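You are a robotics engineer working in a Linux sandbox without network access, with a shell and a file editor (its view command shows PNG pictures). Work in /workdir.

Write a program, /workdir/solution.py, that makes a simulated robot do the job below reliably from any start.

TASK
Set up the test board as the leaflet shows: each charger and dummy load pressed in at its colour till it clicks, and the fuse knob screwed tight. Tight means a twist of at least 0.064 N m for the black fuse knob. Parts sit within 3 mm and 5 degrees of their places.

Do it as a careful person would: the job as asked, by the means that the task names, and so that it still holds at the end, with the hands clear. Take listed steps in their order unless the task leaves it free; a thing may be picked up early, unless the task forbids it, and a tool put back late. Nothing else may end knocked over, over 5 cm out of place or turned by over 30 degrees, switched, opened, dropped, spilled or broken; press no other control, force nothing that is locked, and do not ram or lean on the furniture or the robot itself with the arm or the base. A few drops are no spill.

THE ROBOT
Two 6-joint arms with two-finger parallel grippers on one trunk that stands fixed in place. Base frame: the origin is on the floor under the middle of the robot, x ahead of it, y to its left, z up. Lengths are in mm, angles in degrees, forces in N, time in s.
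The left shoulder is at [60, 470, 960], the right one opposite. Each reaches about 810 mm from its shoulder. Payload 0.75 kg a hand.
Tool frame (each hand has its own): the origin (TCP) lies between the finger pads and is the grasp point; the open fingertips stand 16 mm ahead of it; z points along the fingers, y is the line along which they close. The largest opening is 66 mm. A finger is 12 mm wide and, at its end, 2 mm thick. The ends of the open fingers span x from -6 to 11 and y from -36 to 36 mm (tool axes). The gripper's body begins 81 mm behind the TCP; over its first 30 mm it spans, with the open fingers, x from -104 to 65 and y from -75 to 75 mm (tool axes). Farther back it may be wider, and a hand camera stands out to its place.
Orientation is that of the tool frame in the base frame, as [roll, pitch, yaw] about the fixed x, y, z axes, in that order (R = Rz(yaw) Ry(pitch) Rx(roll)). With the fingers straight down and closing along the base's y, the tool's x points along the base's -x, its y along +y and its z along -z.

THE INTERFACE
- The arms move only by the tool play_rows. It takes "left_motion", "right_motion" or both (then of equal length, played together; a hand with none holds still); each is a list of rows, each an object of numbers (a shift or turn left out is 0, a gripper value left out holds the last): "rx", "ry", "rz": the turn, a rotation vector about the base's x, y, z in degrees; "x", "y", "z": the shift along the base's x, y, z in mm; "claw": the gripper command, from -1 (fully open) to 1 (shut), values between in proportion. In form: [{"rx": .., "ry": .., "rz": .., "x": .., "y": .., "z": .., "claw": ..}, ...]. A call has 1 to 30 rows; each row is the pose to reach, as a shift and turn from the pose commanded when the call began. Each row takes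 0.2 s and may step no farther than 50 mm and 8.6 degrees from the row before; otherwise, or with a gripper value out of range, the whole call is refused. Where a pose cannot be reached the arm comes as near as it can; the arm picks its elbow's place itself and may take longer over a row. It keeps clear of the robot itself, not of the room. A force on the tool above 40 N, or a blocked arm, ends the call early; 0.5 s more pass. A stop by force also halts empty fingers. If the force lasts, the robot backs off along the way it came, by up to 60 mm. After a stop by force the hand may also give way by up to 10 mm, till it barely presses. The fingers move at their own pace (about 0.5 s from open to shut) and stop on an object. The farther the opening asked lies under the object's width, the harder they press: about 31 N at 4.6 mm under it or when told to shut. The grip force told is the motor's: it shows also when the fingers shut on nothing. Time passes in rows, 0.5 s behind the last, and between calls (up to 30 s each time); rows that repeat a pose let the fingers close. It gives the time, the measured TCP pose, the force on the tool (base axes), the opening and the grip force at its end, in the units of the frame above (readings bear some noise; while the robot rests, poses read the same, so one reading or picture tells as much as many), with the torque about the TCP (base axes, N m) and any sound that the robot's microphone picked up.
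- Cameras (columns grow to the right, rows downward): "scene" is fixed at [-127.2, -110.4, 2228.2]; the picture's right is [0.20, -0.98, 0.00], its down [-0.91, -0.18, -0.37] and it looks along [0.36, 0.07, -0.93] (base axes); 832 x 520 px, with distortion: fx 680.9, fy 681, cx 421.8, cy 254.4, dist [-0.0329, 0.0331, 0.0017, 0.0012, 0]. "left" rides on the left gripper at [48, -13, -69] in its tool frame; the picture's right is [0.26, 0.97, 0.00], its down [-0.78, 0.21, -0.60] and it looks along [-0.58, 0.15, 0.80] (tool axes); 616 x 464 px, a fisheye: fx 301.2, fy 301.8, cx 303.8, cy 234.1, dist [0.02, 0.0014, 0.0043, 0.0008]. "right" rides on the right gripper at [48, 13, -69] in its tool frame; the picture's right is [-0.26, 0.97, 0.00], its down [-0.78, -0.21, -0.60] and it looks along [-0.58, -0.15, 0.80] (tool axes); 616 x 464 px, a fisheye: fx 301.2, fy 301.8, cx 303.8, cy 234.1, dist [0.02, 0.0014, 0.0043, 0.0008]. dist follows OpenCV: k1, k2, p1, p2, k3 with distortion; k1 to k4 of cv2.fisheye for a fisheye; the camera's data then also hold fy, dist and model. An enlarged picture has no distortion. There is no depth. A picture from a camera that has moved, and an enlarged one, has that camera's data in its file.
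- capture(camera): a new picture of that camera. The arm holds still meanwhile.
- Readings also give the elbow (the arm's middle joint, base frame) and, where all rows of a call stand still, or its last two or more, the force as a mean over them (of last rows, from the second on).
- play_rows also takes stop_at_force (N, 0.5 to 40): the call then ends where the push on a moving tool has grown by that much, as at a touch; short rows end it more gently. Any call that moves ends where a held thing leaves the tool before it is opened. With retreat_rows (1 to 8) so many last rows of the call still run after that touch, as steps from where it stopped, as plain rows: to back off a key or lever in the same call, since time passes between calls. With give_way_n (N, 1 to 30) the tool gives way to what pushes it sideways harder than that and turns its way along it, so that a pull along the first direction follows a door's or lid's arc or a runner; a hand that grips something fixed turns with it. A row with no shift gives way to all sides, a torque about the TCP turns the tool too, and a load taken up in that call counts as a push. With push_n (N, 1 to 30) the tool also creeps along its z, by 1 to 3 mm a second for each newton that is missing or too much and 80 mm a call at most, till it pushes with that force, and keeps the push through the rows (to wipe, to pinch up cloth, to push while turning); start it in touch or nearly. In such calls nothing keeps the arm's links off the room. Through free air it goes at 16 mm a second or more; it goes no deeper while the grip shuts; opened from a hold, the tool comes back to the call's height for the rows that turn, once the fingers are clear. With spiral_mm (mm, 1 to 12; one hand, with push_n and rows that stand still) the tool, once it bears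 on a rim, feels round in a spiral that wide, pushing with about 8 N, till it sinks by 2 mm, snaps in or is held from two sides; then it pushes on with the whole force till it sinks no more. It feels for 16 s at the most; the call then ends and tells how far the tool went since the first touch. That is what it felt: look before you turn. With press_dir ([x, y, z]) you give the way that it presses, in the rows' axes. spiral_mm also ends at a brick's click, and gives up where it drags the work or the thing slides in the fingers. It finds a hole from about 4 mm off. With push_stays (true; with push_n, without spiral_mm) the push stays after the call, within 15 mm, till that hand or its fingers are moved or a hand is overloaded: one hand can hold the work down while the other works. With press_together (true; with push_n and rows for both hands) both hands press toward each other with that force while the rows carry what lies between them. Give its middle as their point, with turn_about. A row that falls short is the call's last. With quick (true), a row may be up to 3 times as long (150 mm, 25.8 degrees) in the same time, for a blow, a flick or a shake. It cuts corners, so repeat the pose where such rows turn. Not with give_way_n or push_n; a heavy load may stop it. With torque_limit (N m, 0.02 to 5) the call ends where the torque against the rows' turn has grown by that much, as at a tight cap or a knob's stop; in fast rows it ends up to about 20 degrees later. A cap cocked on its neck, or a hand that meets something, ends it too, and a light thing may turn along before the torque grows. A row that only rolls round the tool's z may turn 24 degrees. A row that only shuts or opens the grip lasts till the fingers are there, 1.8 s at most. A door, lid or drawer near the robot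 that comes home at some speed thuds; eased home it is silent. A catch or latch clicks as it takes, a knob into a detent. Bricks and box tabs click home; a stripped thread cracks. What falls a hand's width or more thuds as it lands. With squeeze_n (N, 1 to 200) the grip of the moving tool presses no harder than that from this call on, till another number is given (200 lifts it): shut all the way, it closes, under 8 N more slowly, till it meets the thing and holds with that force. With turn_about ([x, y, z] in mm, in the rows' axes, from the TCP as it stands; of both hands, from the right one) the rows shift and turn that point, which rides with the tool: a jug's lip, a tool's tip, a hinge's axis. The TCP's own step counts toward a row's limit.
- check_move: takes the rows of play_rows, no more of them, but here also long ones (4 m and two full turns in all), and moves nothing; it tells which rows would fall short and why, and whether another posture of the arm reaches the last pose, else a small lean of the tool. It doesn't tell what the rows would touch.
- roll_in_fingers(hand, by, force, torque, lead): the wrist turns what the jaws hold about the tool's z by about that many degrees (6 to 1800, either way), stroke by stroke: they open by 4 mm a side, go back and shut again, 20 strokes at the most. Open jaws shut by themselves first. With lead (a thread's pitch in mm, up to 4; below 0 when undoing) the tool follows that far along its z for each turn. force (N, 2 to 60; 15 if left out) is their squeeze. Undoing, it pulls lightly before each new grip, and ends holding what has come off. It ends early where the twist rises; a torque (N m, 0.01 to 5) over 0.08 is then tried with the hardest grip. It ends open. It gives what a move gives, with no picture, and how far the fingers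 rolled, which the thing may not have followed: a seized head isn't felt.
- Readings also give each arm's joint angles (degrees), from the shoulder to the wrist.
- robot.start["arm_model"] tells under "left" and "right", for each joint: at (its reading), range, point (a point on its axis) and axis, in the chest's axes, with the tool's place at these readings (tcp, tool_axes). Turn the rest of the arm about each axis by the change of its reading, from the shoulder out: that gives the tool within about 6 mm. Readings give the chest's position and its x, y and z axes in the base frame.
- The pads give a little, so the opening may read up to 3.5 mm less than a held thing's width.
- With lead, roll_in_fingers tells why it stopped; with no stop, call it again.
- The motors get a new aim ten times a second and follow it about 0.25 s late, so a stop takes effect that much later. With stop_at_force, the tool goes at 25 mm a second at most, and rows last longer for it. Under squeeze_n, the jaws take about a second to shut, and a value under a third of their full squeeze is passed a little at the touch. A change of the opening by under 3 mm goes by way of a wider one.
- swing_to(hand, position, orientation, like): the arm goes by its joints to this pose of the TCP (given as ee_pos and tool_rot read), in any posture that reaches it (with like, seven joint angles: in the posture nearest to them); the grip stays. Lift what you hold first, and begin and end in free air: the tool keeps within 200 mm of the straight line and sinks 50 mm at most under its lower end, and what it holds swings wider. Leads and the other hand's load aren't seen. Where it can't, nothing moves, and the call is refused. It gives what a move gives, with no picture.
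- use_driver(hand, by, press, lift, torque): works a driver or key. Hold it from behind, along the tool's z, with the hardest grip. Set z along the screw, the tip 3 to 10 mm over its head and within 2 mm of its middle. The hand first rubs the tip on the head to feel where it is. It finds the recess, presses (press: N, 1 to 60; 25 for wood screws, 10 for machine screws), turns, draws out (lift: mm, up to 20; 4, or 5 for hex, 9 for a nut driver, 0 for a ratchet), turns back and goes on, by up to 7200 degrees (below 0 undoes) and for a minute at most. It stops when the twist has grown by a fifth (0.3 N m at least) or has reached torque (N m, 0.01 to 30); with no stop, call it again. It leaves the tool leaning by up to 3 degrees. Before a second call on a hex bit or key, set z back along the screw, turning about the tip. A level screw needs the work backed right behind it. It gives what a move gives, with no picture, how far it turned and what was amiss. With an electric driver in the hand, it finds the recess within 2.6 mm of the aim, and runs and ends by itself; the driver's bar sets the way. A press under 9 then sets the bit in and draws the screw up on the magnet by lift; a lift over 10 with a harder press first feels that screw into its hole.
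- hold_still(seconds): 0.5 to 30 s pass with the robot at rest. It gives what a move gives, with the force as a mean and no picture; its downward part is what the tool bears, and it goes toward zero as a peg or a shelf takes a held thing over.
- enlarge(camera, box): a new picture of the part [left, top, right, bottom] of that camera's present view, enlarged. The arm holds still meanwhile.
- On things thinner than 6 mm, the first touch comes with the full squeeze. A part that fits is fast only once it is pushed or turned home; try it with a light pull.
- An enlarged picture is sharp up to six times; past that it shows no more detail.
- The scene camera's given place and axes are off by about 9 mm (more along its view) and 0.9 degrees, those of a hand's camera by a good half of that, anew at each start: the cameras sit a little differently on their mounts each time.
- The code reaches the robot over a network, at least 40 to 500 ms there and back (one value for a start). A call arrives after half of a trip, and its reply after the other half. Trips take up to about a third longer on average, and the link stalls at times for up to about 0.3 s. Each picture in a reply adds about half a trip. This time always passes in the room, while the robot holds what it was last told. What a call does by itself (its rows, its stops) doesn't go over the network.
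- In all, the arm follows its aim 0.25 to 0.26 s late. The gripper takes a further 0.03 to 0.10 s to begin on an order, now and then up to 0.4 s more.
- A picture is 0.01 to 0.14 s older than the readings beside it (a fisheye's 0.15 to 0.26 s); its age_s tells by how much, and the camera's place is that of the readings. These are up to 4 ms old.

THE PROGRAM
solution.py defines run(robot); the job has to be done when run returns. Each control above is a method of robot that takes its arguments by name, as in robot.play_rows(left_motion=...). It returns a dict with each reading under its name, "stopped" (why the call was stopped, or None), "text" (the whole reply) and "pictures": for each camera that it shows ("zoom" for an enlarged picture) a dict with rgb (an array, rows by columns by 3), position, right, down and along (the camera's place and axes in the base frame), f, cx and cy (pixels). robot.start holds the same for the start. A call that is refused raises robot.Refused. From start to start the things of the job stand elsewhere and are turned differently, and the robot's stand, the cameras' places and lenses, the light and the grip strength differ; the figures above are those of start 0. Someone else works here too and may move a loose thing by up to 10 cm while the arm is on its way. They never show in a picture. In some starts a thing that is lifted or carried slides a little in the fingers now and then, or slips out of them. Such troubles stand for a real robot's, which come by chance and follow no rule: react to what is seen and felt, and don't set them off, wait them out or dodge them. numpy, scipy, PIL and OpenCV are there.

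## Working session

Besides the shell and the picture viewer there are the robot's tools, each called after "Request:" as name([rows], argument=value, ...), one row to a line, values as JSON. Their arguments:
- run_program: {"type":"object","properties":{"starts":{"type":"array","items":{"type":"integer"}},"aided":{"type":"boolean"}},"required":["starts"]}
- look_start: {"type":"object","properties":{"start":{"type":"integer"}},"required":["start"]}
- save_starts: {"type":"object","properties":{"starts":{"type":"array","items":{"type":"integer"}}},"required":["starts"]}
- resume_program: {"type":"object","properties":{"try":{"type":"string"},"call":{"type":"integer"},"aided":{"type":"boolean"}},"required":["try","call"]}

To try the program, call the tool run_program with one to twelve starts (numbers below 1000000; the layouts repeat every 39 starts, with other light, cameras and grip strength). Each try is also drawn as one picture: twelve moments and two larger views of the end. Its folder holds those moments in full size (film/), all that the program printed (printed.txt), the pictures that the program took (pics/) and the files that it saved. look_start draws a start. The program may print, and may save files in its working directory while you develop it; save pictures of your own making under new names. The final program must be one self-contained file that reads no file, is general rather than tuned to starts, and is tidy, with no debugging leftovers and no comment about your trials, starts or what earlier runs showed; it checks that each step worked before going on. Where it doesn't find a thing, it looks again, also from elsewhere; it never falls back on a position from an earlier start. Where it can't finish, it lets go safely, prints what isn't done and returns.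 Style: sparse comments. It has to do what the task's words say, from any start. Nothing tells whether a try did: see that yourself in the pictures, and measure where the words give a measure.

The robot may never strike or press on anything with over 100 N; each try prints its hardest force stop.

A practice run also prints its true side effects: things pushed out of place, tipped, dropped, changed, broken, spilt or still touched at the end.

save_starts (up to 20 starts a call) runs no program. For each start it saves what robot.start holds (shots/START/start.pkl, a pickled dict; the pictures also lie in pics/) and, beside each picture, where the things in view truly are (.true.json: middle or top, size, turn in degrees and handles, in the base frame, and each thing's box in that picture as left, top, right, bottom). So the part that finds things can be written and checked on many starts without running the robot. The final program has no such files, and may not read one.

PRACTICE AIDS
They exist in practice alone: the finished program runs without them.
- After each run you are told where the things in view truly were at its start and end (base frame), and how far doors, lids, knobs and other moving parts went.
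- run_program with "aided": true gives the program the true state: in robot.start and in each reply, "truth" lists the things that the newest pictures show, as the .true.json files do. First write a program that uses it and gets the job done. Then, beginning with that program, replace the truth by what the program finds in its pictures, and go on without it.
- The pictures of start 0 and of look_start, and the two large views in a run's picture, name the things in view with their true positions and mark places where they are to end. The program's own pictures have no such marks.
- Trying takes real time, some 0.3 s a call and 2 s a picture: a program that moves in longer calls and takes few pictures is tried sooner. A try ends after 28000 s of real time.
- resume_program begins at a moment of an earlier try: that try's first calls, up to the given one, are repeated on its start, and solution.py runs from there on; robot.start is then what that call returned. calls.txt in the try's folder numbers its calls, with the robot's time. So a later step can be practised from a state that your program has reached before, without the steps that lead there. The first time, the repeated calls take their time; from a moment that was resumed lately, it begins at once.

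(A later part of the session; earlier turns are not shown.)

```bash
        fit = max((search_board(view, sigma=(40, 40, 15, 4, 4, 10)) for view in views), key=Fit.merit)
        if fit.share < 0.6:
            raise Trouble("the board was not found")
        bench.board = board_pose(place_of(fit.T))
        for arm in self.arms[::-1]:
            sightings += self.sight_board(arm, 5)
        bench.board = board_pose(calibrate(self.arms, sightings, place_of(bench.board)))
        for view in views + [view for view, _ in sightings]:
            view.arm.place(view)
            view.white, view.masks = view.arm.white, None
        bench.observe(views)
        for view, _ in sightings:
            bench.note_bare(view)
        for _ in range(4):
            unseen = cv2.blur((WORKPLACE & ~bench.seen).astype(np.float32), (60, 60))
            if unseen.max() > 0.2:
                bench.observe([self.overview(GRID[np.unravel_index(unseen.argmax(), unseen.shape)], 150)])

    def find_board(self):
        """Looks at the board anew, first around the place where it should be."""
        bench = self.bench
        for attempt in range(4):
            points = apply(bench.board, BOARD_BOX * ((1.3, 3, 1) if attempt else (1.15, 1.9, 1)))
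            view = self.overlook(self.nearest(bench.board[:3, 3] + Y * 60 * (-1) ** attempt * attempt), points, (300, 420), 950)
            fit = search_board(view, place_of(bench.board) if attempt < 2 else None, sigma=(40, 40, 1, 0.4, 0.4, 12))
            for part in bench.mounted():
                view.hide(apply(fit.T @ part.seat, part.kind.body))
            fit = fit_board(view, fit.T, sigma=(10, 10, 1, 0.4, 0.4, 3))
            if fit.share > 0.7 and fit.count > 130:
                bench.set_board(board_pose(place_of(fit.T)))
                return bench.note_bare(view)
        raise Trouble("the board was not found")

    def inspect(self, part):
        """Takes a close look at how a part rests where it seems to be."""
        middle = apply(part.T, part.kind.middle)
        view = self.overlook(self.nearest(middle), patch(middle, 55), (200, 330), 890)
        self.bench.confirm(view, part)
        self.bench.note_bare(view)

    def find(self, part):
        """Makes sure of a part's pose: follows its leads, and looks for more near its last place and all over the bench."""
        places = [] if part.T is None else [(part.T[:3, 3], 170), (part.T[:3, 3], 240)]
        places += [(np.array(centre) + self.random.normal(0, 30, 2), 220) for centre in OVERVIEWS + SEARCHES]
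        while not part.sure:
            if part.leads:
                part.T = part.leads.pop(0)
                self.inspect(part)
            elif places:
                centre, half = places.pop(0)
                self.bench.observe([self.overview(np.clip(centre[:2], (330, -450), (640, 480)), half)])
            else:
                part.T = None
                raise Trouble("the " + part.name + " was not found")
'''
s=s.replace('''OVERVIEWS = {"left": [(460, 130), (520, 410)], "right": [(460, -30), (520, -310)]}''','''OVERVIEWS = [(460, 130), (520, 410), (460, -30), (520, -310)]
SEARCHES = [(340, -380), (620, -100), (620, 200), (340, 380), (330, 0)]
WORKPLACE = (np.abs(GRID[..., 0] - 480) < 250) & (np.abs(GRID[..., 1] - 60) < 530)''')
s=s.replace('class Job:\n','class Surveyor:\n    """Moves the arms about and keeps track of what is on the bench."""\n\n').replace("    # Moving and looking\n\n","").replace("# ---------------------------------------------------------------- the job","# ---------------------------------------------------------------- moving about and looking")
open('src/i_survey.py','w').write(s)
import os; os.remove('src/i_job.py')

s=open('src/f_bench.py').read()
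s=s.replace('''    def note_bare(''','''    def observe(self, views):
        """Takes in wide views. Parts that stand plainly in a block are known from them; the rest get leads."""
        self.find_blocks(views)
        self.find_roll(views)
        parts, placed = [part for part in self.parts if not part.done and not part.held], []
        for score, part, fit in self.leads(views, parts):
            middle = apply(fit.T, part.kind.middle)
            if any(other.colour == part.colour and norm(middle - spot) < 32 for other, spot in placed):
                continue
            first = all(other is not part for other, _ in placed)
            placed.append((part, middle))
            if first and part.sure and score > 1.45 and 10 < norm(middle - apply(part.T, part.kind.middle)) < 160:
                part.sure = False
            if first and not part.sure:
                part.T, part.sunk, part.leads = fit.T, fit.sunk, []
                part.sure = fit.sunk and score > 1.45 and fit.T[2, 3] < BLOCK_TOP + 3
            part.leads += [fit.T] * (not part.sure and len(part.leads) < 4)
        for view in views:
            self.note_bare(view)

    def confirm(self, view, part):
        """Finds a part in a close view, in whatever way it rests."""
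        leads = self.leads([view], [part])
        part.sure = bool(leads) and leads[0][0] > 1.35
        if part.sure:
            part.T, part.sunk, part.leads = leads[0][2].T, leads[0][2].sunk, []

    def refine(self, view, part):
        """Corrects a part's pose in a close view; if it isn't there, it may be elsewhere in the picture."""
        view = self.uncluttered(view)
        sigma = (6, 6, 1, 1.2, 1.2, 8) if np.abs(part.T[2, :3]).max() > 0.99 else (6, 6, 3, 5, 5, 8)
        fit = max((fit_part(view, part, T, not part.sunk, sigma=sigma) for T in (part.T, align(view, part, [part.T], 14)[0][1])), key=Fit.merit)
        if fit.share + align(view, part, [fit.T], 2)[0][0] > 1.45:
            part.T = fit.T
        else:
            self.confirm(view, part)

    def note_bare(''')
s=s.replace("for part in self.parts if part.T is not None and part not in without","for part in self.parts if part.T is not None and not part.held and part not in without")
open('src/f_bench.py','w').write(s)
s=open('src/e_parts.py').read()
s=s.replace("        self.T, self.sunk, self.sure, self.done = None, False, False, False","        self.T, self.leads, self.failures = None, [], 0\n        self.sure = self.sunk = self.held = self.done = False")
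open('src/e_parts.py','w').write(s)
E
cat > src/j_job.py <<'E'

# ---------------------------------------------------------------- the job

PATIENCE = 8                    # failures allowed for each part
MOST_PUSHES = 26
THREAD = 4.0                    # how far the knob sinks as it is screwed in
KNOB_SQUEEZE = 12               # so light that the fingers slip on the knob once it is well tight
FINGERTIP = np.array([5.0, 0, 16.5])


class Job(Surveyor):
    def __init__(self, robot):
        super().__init__(robot)
        self.pushes, self.placed_for, self.loose, self.tight = 0, None, [], False

    # The board

    def shove(self, push, steps, arm, posture):
        """Pushes the board with the shut fingers, leading the soft joints by as much force as it proves to need."""
        bench, start = self.bench, self.bench.board
        ready = start @ push.face @ pose(-X * STANDOFF) @ PUSHERS[posture]
        self.travel(arm, arm.joints(shifted(ready, Z * 70)), 0)
        arm.move(shifted(ready, Z * 45), 12)
        arm.move(ready, 12)
        marks = np.linspace(-1, steps + 2, 60)
        faces, done, effort = push.boards(start, marks) @ push.face, 0.0, 0.7
        try:
            for _ in range(2 * steps + 4):
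                aim, commands = min(max(done, 0) + 0.9, steps), []
                for board in push.boards(start, np.linspace(max(done, 0), aim, 6)):
                    T, force = board @ push.face @ PUSHERS[posture], board[:3, :3] @ push.force
                    q, point = arm.joints(T), apply(T, TOUCHES[posture])
                    strain = arm.strain(force, point, q)
                    effort = min(effort, 7 / max(abs(strain[0]), 1))
                    commands.append(q + arm.lead(q, np.sign(strain)) + effort * strain)
                stopped = arm.play(list(np.linspace(arm.command, commands[0], 3)[1:]) + commands[1:] + commands[-1:])
                depth = ((apply(arm.tool, TOUCHES[posture]) - faces[:, :3, 3]) * faces[:, :3, 0]).sum(1)
                done = np.interp(0, -depth, marks)
                trace('shove', aim, done, effort, arm.force, arm.command - arm.q, apply(inv(board @ push.face) @ arm.tool, TOUCHES[posture]), stopped)
                if stopped or done > steps - 0.12:
                    break
                give = max(arm.jacobian(q, point)[:3] @ strain @ unit(force), 12)
                effort = np.clip(effort + 0.8 * np.interp(aim, marks, -depth) / give, 0.3, 1.8)
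        finally:
            bench.set_board(push.boards(start, [max(done, 0)])[0])
            away = shifted(arm.tool, -(bench.board @ push.face)[:3, 0] * 8)
            arm.play(np.linspace(arm.command, arm.joints(away) + arm.lead(arm.q), 5)[1:])
        arm.move(shifted(away, Z * 70), 14)
        trace('expected', place_of(bench.board))
        self.find_board()
        trace('found', place_of(bench.board))

    def place_board(self, parts):
        """Moves the board, if need be, to where the arms can do the work on these parts."""
        route = []
        while self.pushes < MOST_PUSHES:
            placing = Placing(self.bench, self.arms, parts)
            if not route or placing.pusher(route[0][0], self.bench.board, route[0][1])[0] < route[0][1]:
                cost, route = placing.search()
                trace('route', cost, [(PUSHES.index(p), k) for p, k in route])
                if not route:
                    return
            push, steps = route.pop(0)
            expected = push.boards(self.bench.board, [steps])[0]
            self.pushes += 1
            self.shove(push, steps, *placing.pusher(push, self.bench.board, steps)[2:])
            if np.any(np.array(gap(expected, self.bench.board)) > (14, 4)):
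                route = []

    # Taking and laying down

    def fetch(self, part, plan):
        """Looks from above the grasp and takes the part; returns the plan used, or None if the part has been moved."""
        bench, arm, grasps = self.bench, plan.arm, GRASPS[part.kind]
        looks = np.array([shifted(plan.tool, Z * rise) for rise in (50, 70, 95, 125)])
        clear = (Relief(bench.heights(), (4,), 6).room(looks, hand_points(OPEN)) > 0) & (arm.slack(looks) > 0)
        merit = arm.sight(looks, apply(part.T, part.kind.shell)) + 2 * clear - 0.04 * np.arange(4)
        self.travel(arm, arm.joints(looks[merit.argmax()]), OPEN)
        before = part.T
        bench.refine(arm.look(apply(part.T, corners(part.kind.low + part.kind.tip - 22, part.kind.high + 22))), part)
        trace('refined', part.name, part.sure, gap(before, part.T))
        if not part.sure:
            raise Trouble("the " + part.name + " is no longer where it was")
        planned, plan = plan, Planner(bench, [arm], part, plan.tool).best(arm, plan.onward, plan.stopover)
        if plan.merit == -np.inf or np.any(np.array(gap(plan.tool, planned.tool)) > (20, 30)):
            return None
        bench.misses.setdefault((part, arm), np.zeros(len(grasps.lean)))[plan.grasp] += 1
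        above = shifted(plan.tool, Z * 32)
        arm.move(shifted(plan.tool, Z * max(arm.tool[2, 3] - plan.tool[2, 3] - 8, 40)), width=plan.opening)
        arm.move(above, 10)
        arm.settle(above, within=(1.2, 3))
        arm.move(shifted(plan.tool, Z * 2), 6)
        part.sure, part.leads = False, [part.T]
        miss = arm.settle(plan.tool, tries=5)
        if miss > 2.8:
            raise Trouble("the fingers did not get down around the " + part.name)
        arm.grip(0)
        trace('gripped', part.name, miss, arm.width, grasps.width[plan.grasp], grasps.lean[plan.grasp], plan.merit, arm.q)
        if not -4.5 < arm.width - grasps.width[plan.grasp] < 3.5:
            arm.grip(plan.opening)
            raise Trouble("the fingers did not close on the " + part.name)
        arm.part, arm.held, arm.span, part.held = part, grasps.held[plan.grasp], grasps.width[plan.grasp], True
        start = arm.tool
        arm.move(shifted(start, Z * 28), 6)
        arm.move(shifted(start, Z * 55), 14)
        return plan

    def check_grip(self, arm):
        if arm.width < arm.span - 6:
            raise Trouble("the " + arm.part.name + " has slipped out")

    def look_at_held(self, arm, more):
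        """Finds how the part sits between the fingers, in a picture that also shows some more points."""
        part = arm.part
        view = arm.look(np.vstack([apply(arm.tool @ arm.held, corners(part.kind.low + part.kind.tip - 6, part.kind.high + 6)), more]))
        self.check_grip(arm)
        fit, score = fit_held(view, part, arm.tool, arm.held)
        trace('held', part.name, fit.share, fit.count, score, (inv(arm.tool) @ fit.T - arm.held)[:3, 3], rotvec((inv(arm.tool) @ fit.T)[:3, :3] @ arm.held[:3, :3].T))
        if fit.share > 0.45:
            arm.held = inv(arm.tool) @ fit.T
        for piece in (part.kind.body, part.kind.stem_box):
            view.hide(apply(arm.tool @ arm.held, piece), 5)
        return view

    def release(self, arm, opening):
        arm.play([arm.q + arm.lead(arm.q)] * 3)
        part, start = arm.part, arm.tool
        part.T = start @ arm.held
        arm.grip(opening)
        arm.part, part.held, part.leads = None, False, [part.T]
        arm.move(shifted(start, Z * 25), 8)
        arm.move(shifted(start, Z * 55), 15)

    def lay_down(self, arm, stopover=None):
        part = arm.part
        planner = Planner(self.bench, [], part)
        choices = [[stopover]] * (stopover is not None) + [list(planner.stopovers(self.random, 80, up)) for up in (False, True)]
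        target = next(filter(None, (planner.target(arm, poses) for poses in choices)), None)
        if target is None:
            raise Trouble("there is no place to lay down the " + part.name)
        rest, opening = target
        tool = rest @ inv(arm.held)
        self.travel(arm, arm.joints(shifted(tool, Z * 45)))
        self.look_at_held(arm, rest[None, :3, 3])
        tool = (planner.target(arm, [rest]) or (tool @ arm.held,))[0] @ inv(arm.held)
        lowest = min(apply(tool @ arm.held, part.kind.hull)[:, 2].min(), apply(tool, hand_points(arm.span))[:, 2].min())
        arm.move(shifted(tool, Z * (TABLE + 10 - lowest)), 10)
        arm.move(shifted(tool, Z * (TABLE + 0.5 - lowest)), 4)
        self.release(arm, opening)
        self.bench.misses = {key: misses for key, misses in self.bench.misses.items() if key[0] is not part}

    # Mounting

    def find_seat(self, view, part):
        """Where the part's seat is, as seen in a close view."""
        bench = self.bench
        base = next((other for other in bench.parts if other.kind is CHARGER and other.colour == part.colour), None)
        for other in bench.mounted():
            if other is not base:
                view.hide(apply(other.T, other.kind.body), 8)
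        if part.kind is LOAD:
            guesses = base.T, align(view, base, [base.T], 8)[0][1]
            fit = max((fit_part(view, base, T, False, sigma=(4, 4, 0.8, 0.5, 0.5, 1)) for T in guesses), key=Fit.merit)
            board = fit.T @ inv(base.T) @ bench.board
        else:
            fit = max((fit_board(view, bench.board, rough, sigma=(4, 4, 0.8, 0.4, 0.4, 0.6)) for rough in (False, True)), key=Fit.merit)
            board = fit.T
        trace('seat', fit.share, fit.count, (board @ part.seat - bench.board @ part.seat)[:3, 3], rotvec(board[:3, :3] @ bench.board[:3, :3].T))
        if fit.share < 0.55 or fit.count < 25 or gap(board @ part.seat, bench.board @ part.seat)[0] > 9:
            self.find_board()
            raise Trouble("the seat of the " + part.name + " was not where it should be")
        return board @ part.seat

    def press(self, arm, point, most):
        """Presses down ever harder till something clicks; tells whether it did."""
        base = arm.command.copy()
        for force in range(4, most + 1, 3):
            if "snap" in arm.sounds or arm.play([base + arm.strain(-Z * force, point)] * 3):
                break
        trace('pressed', force, arm.sounds, arm.reply['stopped'])
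        clicked, arm.sounds = "snap" in arm.sounds, [sound for sound in arm.sounds if sound != "snap"]
        return clicked

    def insert(self, arm):
        """Puts the held part into its seat, or lays it down if it can't get there as it is held."""
        part, kind = arm.part, arm.part.kind
        planner, seat = Planner(self.bench, [], part), self.bench.board @ part.seat
        for looked in (False, True):
            target = planner.target(arm, [seat])
            if target is None:
                return self.lay_down(arm)
            seat, opening = target
            entry = shifted(seat, Z * kind.stem) @ inv(arm.held)
            if not looked:
                self.travel(arm, arm.joints(shifted(entry, Z * 25)))
                seat = self.find_seat(self.look_at_held(arm, apply(seat, corners((-45, -45, 0), (45, 45, 0)))), part)
        if np.any(np.array(gap(shifted(entry, Z * 25), arm.tool)) > (12, 9)):
            raise Trouble("the " + part.name + " has shifted between the fingers")

        def tip():
            return apply(inv(seat) @ arm.tool @ arm.held, kind.tip)

        # The tip enters by a turn of the shoulder alone, so that no other joint's friction can spoil the aim.
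        sweep = arm.jacobian(arm.q, seat[:3, 3])[:3, 1]
        glide = sweep / sweep[2]
        hover = shifted(entry, glide * 3.5 + self.random.normal(0, 0.25 * min(part.failures, 3), 3) * (1, 1, 0))
        arm.move(shifted(hover, Z * 4), 6)
        miss = arm.settle(hover, apply(arm.held, kind.tip), (0.5, 1.5), 1.3, 12, glide)
        trace('hover', miss, tip(), arm.q)
        arm.go([arm.q + np.eye(6)[1] * (tip()[2] + 3) / -sweep[2] * share for share in (0.3, 0.6, 1)], learn=False)
        trace('in', tip())
        depth = kind.stem - THREAD * (kind is KNOB)
        for goal in (8, depth) if depth > 8 else (depth,):
            arm.go(arm.straight(shifted(arm.tool, -Z * (tip()[2] + goal)), 3), learn=False)
            trace('down', goal, tip(), arm.sounds)
            if goal == 8 and tip()[2] > -3:
                raise Trouble("the " + part.name + " did not find its hole")
        if kind is KNOB:
            self.press(arm, seat[:3, 3], 4)
            home = tip()[2] < 2.5 - depth
        else:
            home = self.press(arm, seat[:3, 3], 25)
        trace('home', home, tip())
        self.check_grip(arm)
        if not home:
            raise Trouble("the " + part.name + " did not go home")
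        part.done = part.sure = part.sunk = True
        try:
            self.release(arm, opening)
        finally:
            part.T = self.bench.board @ part.seat

    def press_home(self, part):
        """Presses on the top of a mounted part that may have come loose."""
        top, relief = apply(part.T, Z * part.kind.height), Relief(self.bench.heights([part]), above=4)
        tools = np.array([pose(top - R @ FINGERTIP, R) for R in itertools.starmap(
            tool_axes, itertools.product(range(0, 360, 20), range(0, 50, 8), (0, 180)))])
        merits = np.array([rate(arm, tools, np.array(-8), relief)[0] + 6 * -tools[:, 2, 2] for arm in self.arms])
        if merits.max() == -np.inf:
            raise Trouble("the " + part.name + " is out of reach")
        arm, tool = self.arms[merits.max(1).argmax()], tools[merits.max(0).argmax()]
        tool = shifted(tool, Z * (top[2] - apply(tool, SHUT)[:, 2].min()))
        self.travel(arm, arm.joints(shifted(tool, Z * 40)), 0)
        arm.move(shifted(tool, Z * 8), 8)
        arm.settle(shifted(tool, Z * 6), FINGERTIP)
        arm.move(tool, 3, learn=False)
        self.press(arm, top, 16)
        arm.move(shifted(tool, Z * 50), 10, learn=False)

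    def tighten(self, knob):
        """Screws the knob in by strokes of the wrist alone, till the fingers slip on it."""
        turns = np.arange(42, -43, -6)
        tools = self.bench.board @ screwing_tools(turns)
        options = []
        for arm in self.arms:
            runs = ndimage.label((arm.slack(tools) > 1.5) & (arm.slack(pose(Z * 50) @ tools) > 0))[0]
            options += [(min(np.sum(runs == k), 10), arm.slack(tools[runs == k]).mean(), arm, runs == k) for k in range(1, runs.max() + 1)]
        count, _, arm, chosen = max(options + [(0, 0, None, None)], key=lambda option: option[:2])
        if count < 4:
            self.placed_for = None
            raise Trouble("the knob is out of reach")
        tool, stroke = tools[chosen][0], np.ptp(turns[chosen])
        self.travel(arm, arm.joints(shifted(tools[chosen][chosen.sum() // 2], Z * 55)), OPEN)
        view = arm.look(apply(knob.T, corners((-40, -40, 0), (40, 40, 18))))
        for other in self.bench.mounted():
            if other is not knob:
                view.hide(apply(other.T, other.kind.body), 8)
        fit = max((fit_part(view, knob, shifted(knob.T, Z * rise), False, sigma=(2, 2, 2, 1, 1, 1)) for rise in (0, THREAD)), key=Fit.merit)
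        trace('knob', fit.share, fit.count, (fit.T - knob.T)[:3, 3], stroke, arm.side)
        if fit.share < 0.4 or norm((fit.T - knob.T)[:2, 3]) > 5:
            self.find_board()
            raise Trouble("the knob was not seen in its holder")
        tool = shifted(tool, (fit.T - knob.T)[:3, 3] * (1, 1, 0))
        arm.move(shifted(tool, Z * 50), width=38)
        arm.move(shifted(tool, Z * 24), 8)
        arm.settle(shifted(tool, Z * 22), Z * 10, (1, 3))
        arm.move(shifted(tool, Z), 6)
        if arm.settle(tool, Z * 10, (0.7, 1.5), 1.2) > 3:
            raise Trouble("the fingers did not get down around the knob")
        base = arm.command.copy()
        forward_ = [base + np.eye(6)[5] * turn for turn in np.r_[7:stroke:7, stroke, stroke]]
        arm.play(forward_)
        idle, firm = arm.torque @ arm.tool[:3, 2], 0
        try:
            for _ in range(1250 // stroke):
                arm.play([base] * 2)
                arm.play([base] * 6, 0, squeeze_n=KNOB_SQUEEZE)
                if abs(arm.width - 25) > 4 or arm.play(forward_):
                    break
                firm = firm + 1 if arm.torque @ arm.tool[:3, 2] - idle > 0.075 else 0
                trace('stroke', arm.width, idle, arm.torque @ arm.tool[:3, 2], (arm.command - arm.q)[5], arm.tool[:3, 3] - tool[:3, 3], arm.sounds)
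                arm.grip(36)
                if firm == 3:
                    break
        finally:
            arm.grip(38, squeeze_n=200)
        arm.move(shifted(arm.tool, Z * 55), 10)
        self.tight = firm == 3
        if not self.tight:
            raise Trouble("the knob did not get tight")

    # The order of the work

    def listen(self):
        """A pop means that a mounted part near that hand has come loose."""
        for arm in self.arms:
            if "pop" in arm.sounds:
                near = sorted(self.bench.mounted(), key=lambda part: norm(apply(part.T, part.kind.middle) - arm.tool[:3, 3]))
                colours = list(dict.fromkeys(part.colour for part in near if part.kind is not KNOB))[:3]
                self.loose += [colour for colour in colours if colour not in self.loose]
            arm.sounds = []

    def recover(self):
        """Brings the hands up into free air after something went wrong."""
        for arm in self.arms:
            part = arm.part
            if part is not None:
                arm.grip(None)
                part.T = arm.tool @ arm.held
                if arm.width < arm.span - 6:
                    arm.part, part.held, part.sure, part.leads = None, False, False, []
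            if arm.tool[2, 3] < 900:
                start = arm.tool
                for rise in (12, 30, 55):
                    arm.follow(arm.straight(shifted(start, Z * rise), 8), learn=False)

    def advance(self, parts):
        """Takes the next step with one of the parts."""
        bench = self.bench
        for arm in self.arms:
            if arm.part is not None:
                self.current = arm.part
                return self.insert(arm) if arm.part.failures % 4 < 3 else self.lay_down(arm)
        waiting = [part for part in bench.parts if not part.done and part.failures < PATIENCE]
        for self.current in sorted(waiting, key=lambda part: 0 if part.T is None else -part.T[1, 3]):
            self.find(self.current)
        self.current = max(parts, key=lambda part: -part.failures)
        if self.placed_for is None or self.placed_for is not parts[0].kind:
            self.place_board(waiting)
            self.placed_for = parts[0].kind
        planners = [Planner(bench, self.arms, part) for part in parts]
        plans = [planner.direct() for planner in planners]
        if max(plan.merit for plan in plans) < 3:
            plans = [max(plan, planner.indirect(self.random), key=lambda p: p.merit - 16 * (p.stopover is not None))
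                     for plan, planner in zip(plans, planners)]
        plan, self.current = max(zip(plans, parts), key=lambda pair: pair[0].merit - 3 * pair[1].failures)
        if plan.merit == -np.inf:
            self.placed_for, bench.clutter = None, max(bench.clutter - 110, 60)
            raise Trouble("there is no way to mount the " + self.current.name)
        plan = self.fetch(self.current, plan)
        if plan is None:
            self.current.failures += 0.3
        elif plan.stopover is None:
            self.insert(plan.arm)
        else:
            self.current.failures += 0.5
            self.lay_down(plan.arm, plan.stopover)

    def pending(self):
        """The parts of the leaflet's earliest step that isn't finished."""
        parts = self.bench.parts
        ready = [part for part in parts if not part.done and part.failures < PATIENCE and
                 (part.kind is not LOAD or parts[COLOURS.index(part.colour)].done)]
        return [part for part in ready if part.kind is ready[0].kind]

    def work(self):
        knob = self.bench.parts[-1]
        for _ in range(150):
            self.listen()
            try:
                if self.loose and not any(arm.part for arm in self.arms):
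                    colour = self.loose.pop()
                    self.current = [part for part in self.bench.mounted() if part.colour == colour][-1]
                    self.press_home(self.current)
                elif self.pending():
                    self.advance(self.pending())
                elif knob.done and not self.tight and knob.failures < PATIENCE:
                    self.current = knob
                    if self.placed_for is None:
                        self.place_board([])
                    self.tighten(knob)
                else:
                    return
            except Trouble as trouble:
                print("Trying again:", trouble)
                self.current.failures += 1
                self.recover()


def run(robot):
    job = Job(robot)
    job.prepare()
    job.work()
    for arm in job.arms:
        job.park(arm)
    print("Not done:", [part.name for part in job.bench.parts if not part.done], job.tight)
E
cat > x_trace.py <<'E'

import os
np.set_printoptions(precision=2,suppress=True,linewidth=250)
_log=open('trace.txt','w')
def _f(v):
    if isinstance(v,(float,np.floating)): return f'{v:.2f}'
    if isinstance(v,tuple): return '('+' '.join(map(_f,v))+')'
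    return ' '.join(str(v).split())
def trace(*a): print(_calls[0],*map(_f,a),file=_log,flush=True)
_calls=[0]; _read=Arm.read
def _r(self,reply):
    _calls[0]=round(reply['time_s'])
    if reply.get('stopped'): trace('STOP',reply['stopped'])
    h=[r for r in reply['text'].splitlines() if r.startswith('heard')]
    if h: trace('SOUND',h)
    _read(self,reply)
Arm.read=_r
_rec=Job.recover
def _rc(self):
    import sys; trace('TROUBLE',sys.exc_info()[1]); _rec(self)
Job.recover=_rc
E
cat > m_run.py <<'E'
exec(open('lib.py').read()); exec(open('mock.py').read())
import sys,traceback,os
os.makedirs('/tmp/mk',exist_ok=True); os.chdir('/tmp/mk')
def shove(self,push,steps,arm,posture):
    r=arm.robot; start=self.bench.board; ready=start@push.face@pose(-X*STANDOFF)@PUSHERS[posture]
    self.travel(arm,arm.joints(shifted(ready,Z*70)),0); arm.move(ready,12); arm.move(shifted(ready,Z*70),12)
    old=r.W['board']; new=push.boards(old,[steps+r.rng.normal()*.1])[0]; new=shifted(new,r.rng.normal(size=3)*(2,2,0)); r.W['board']=new
    for P in self.bench.mounted(): r.W['parts'][P.name][2]=new@inv(old)@r.W['parts'][P.name][2]
    self.bench.set_board(push.boards(start,[steps])[0]); self.find_board(); trace('found',place_of(self.bench.board),place_of(new))
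Job.shove=shove
src=open('/workdir/dev/x_trace.py').read(); R0,C0=Arm.read,Job.recover
for a in sys.argv[1:]:
    s,*ev=a.split(':'); s=int(s); Arm.read,Job.recover=R0,C0; exec(src.replace('trace.txt',f'trace{s}.txt'))
    r=Mock(s,events={int(e[1:]):dict(d='slip',s='slide')[e[0]] for e in ev}); t=time.time()
    try: run(r)
    except Exception: traceback.print_exc(limit=-3)
    print('==',s,f'cpu {time.time()-t:.0f} calls {r.calls} pics {r.pics} snapped {len(r.snapped)} turn {r.turn:.0f}',{h:r.hits.count(h) for h in set(r.hits)},flush=True)
E
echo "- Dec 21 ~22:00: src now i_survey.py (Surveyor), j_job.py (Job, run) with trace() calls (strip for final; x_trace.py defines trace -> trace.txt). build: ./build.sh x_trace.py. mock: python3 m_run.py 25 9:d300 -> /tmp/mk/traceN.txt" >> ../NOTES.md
(timeout 550 python3 m_run.py 25 > o1.txt 2>&1 & timeout 550 python3 m_run.py 2 > o2.txt 2>&1; wait); cat o1.txt o2.txt | cut -c1-200 | tail -40
```

```text
Trying again: the knob did not get tight
Trying again: the knob did not get tight
Not done: ['yellow load', 'green load'] False
== 25 cpu 502 calls 1344 pics 141 snapped 8 turn 736 {'white charger': 57, 'yellow charger': 119, 'clutter': 29, 'blue charger': 156, 'board': 132}
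Trying again: the blue charger did not find its hole
Trying again: the blue charger did not find its hole
Trying again: the blue charger did not find its hole
Trying again: the red charger did not find its hole
Trying again: the blue charger did not find its hole
Trying again: the yellow charger did not find its hole
Trying again: the yellow charger did not find its hole
Trying again: the yellow load did not go home
Trying again: the white load did not go home
Trying again: the white load did not go home
Trying again: the white load did not go home
Trying again: the red load is no longer where it was
Trying again: the red load is no longer where it was
Trying again: the red load is no longer where it was
Trying again: the white load did not go home
Trying again: the white load did not go home
Trying again: the red load is no longer where it was
Trying again: the red load is no longer where it was
Trying again: the white load did not go home
Trying again: the white load did not go home
Trying again: the red load is no longer where it was
Trying again: the red load is no longer where it was
Trying again: the white load did not go home
Trying again: the white load did not go home
Trying again: the white load did not go home
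Trying again: the red load is no longer where it was
Trying again: the black knob did not find its hole
Trying again: the black knob did not find its hole
Trying again: the black knob did not find its hole
Trying again: the black knob did not find its hole
Trying again: the black knob did not find its hole
Trying again: the black knob did not find its hole
Trying again: the black knob did not find its hole
Trying again: the black knob did not find its hole
Not done: ['red load', 'black knob'] False
== 2 cpu 295 calls 820 pics 99 snapped 9 turn 0 {'yellow charger': 30, 'block': 3, 'white charger': 250, 'blue load': 238, 'yellow load': 142, 'board': 188, 'blue charger': 189}
```

```bash
cd /workdir; wc -l dev/src/*.py; cat dev/build.sh
```

```text
   91 dev/src/a_geom.py
  199 dev/src/b_view.py
  292 dev/src/c_arm.py
  129 dev/src/d_board.py
  195 dev/src/e_parts.py
  202 dev/src/f_bench.py
  137 dev/src/g_plan.py
  120 dev/src/h_push.py
  162 dev/src/i_survey.py
  396 dev/src/j_job.py
 1923 total
#!/bin/bash
# build.sh [experiment.py]
cd /workdir/dev; cat src/*.py $1 > ../solution.py; python3 -m py_compile ../solution.py && wc -l ../solution.py
```

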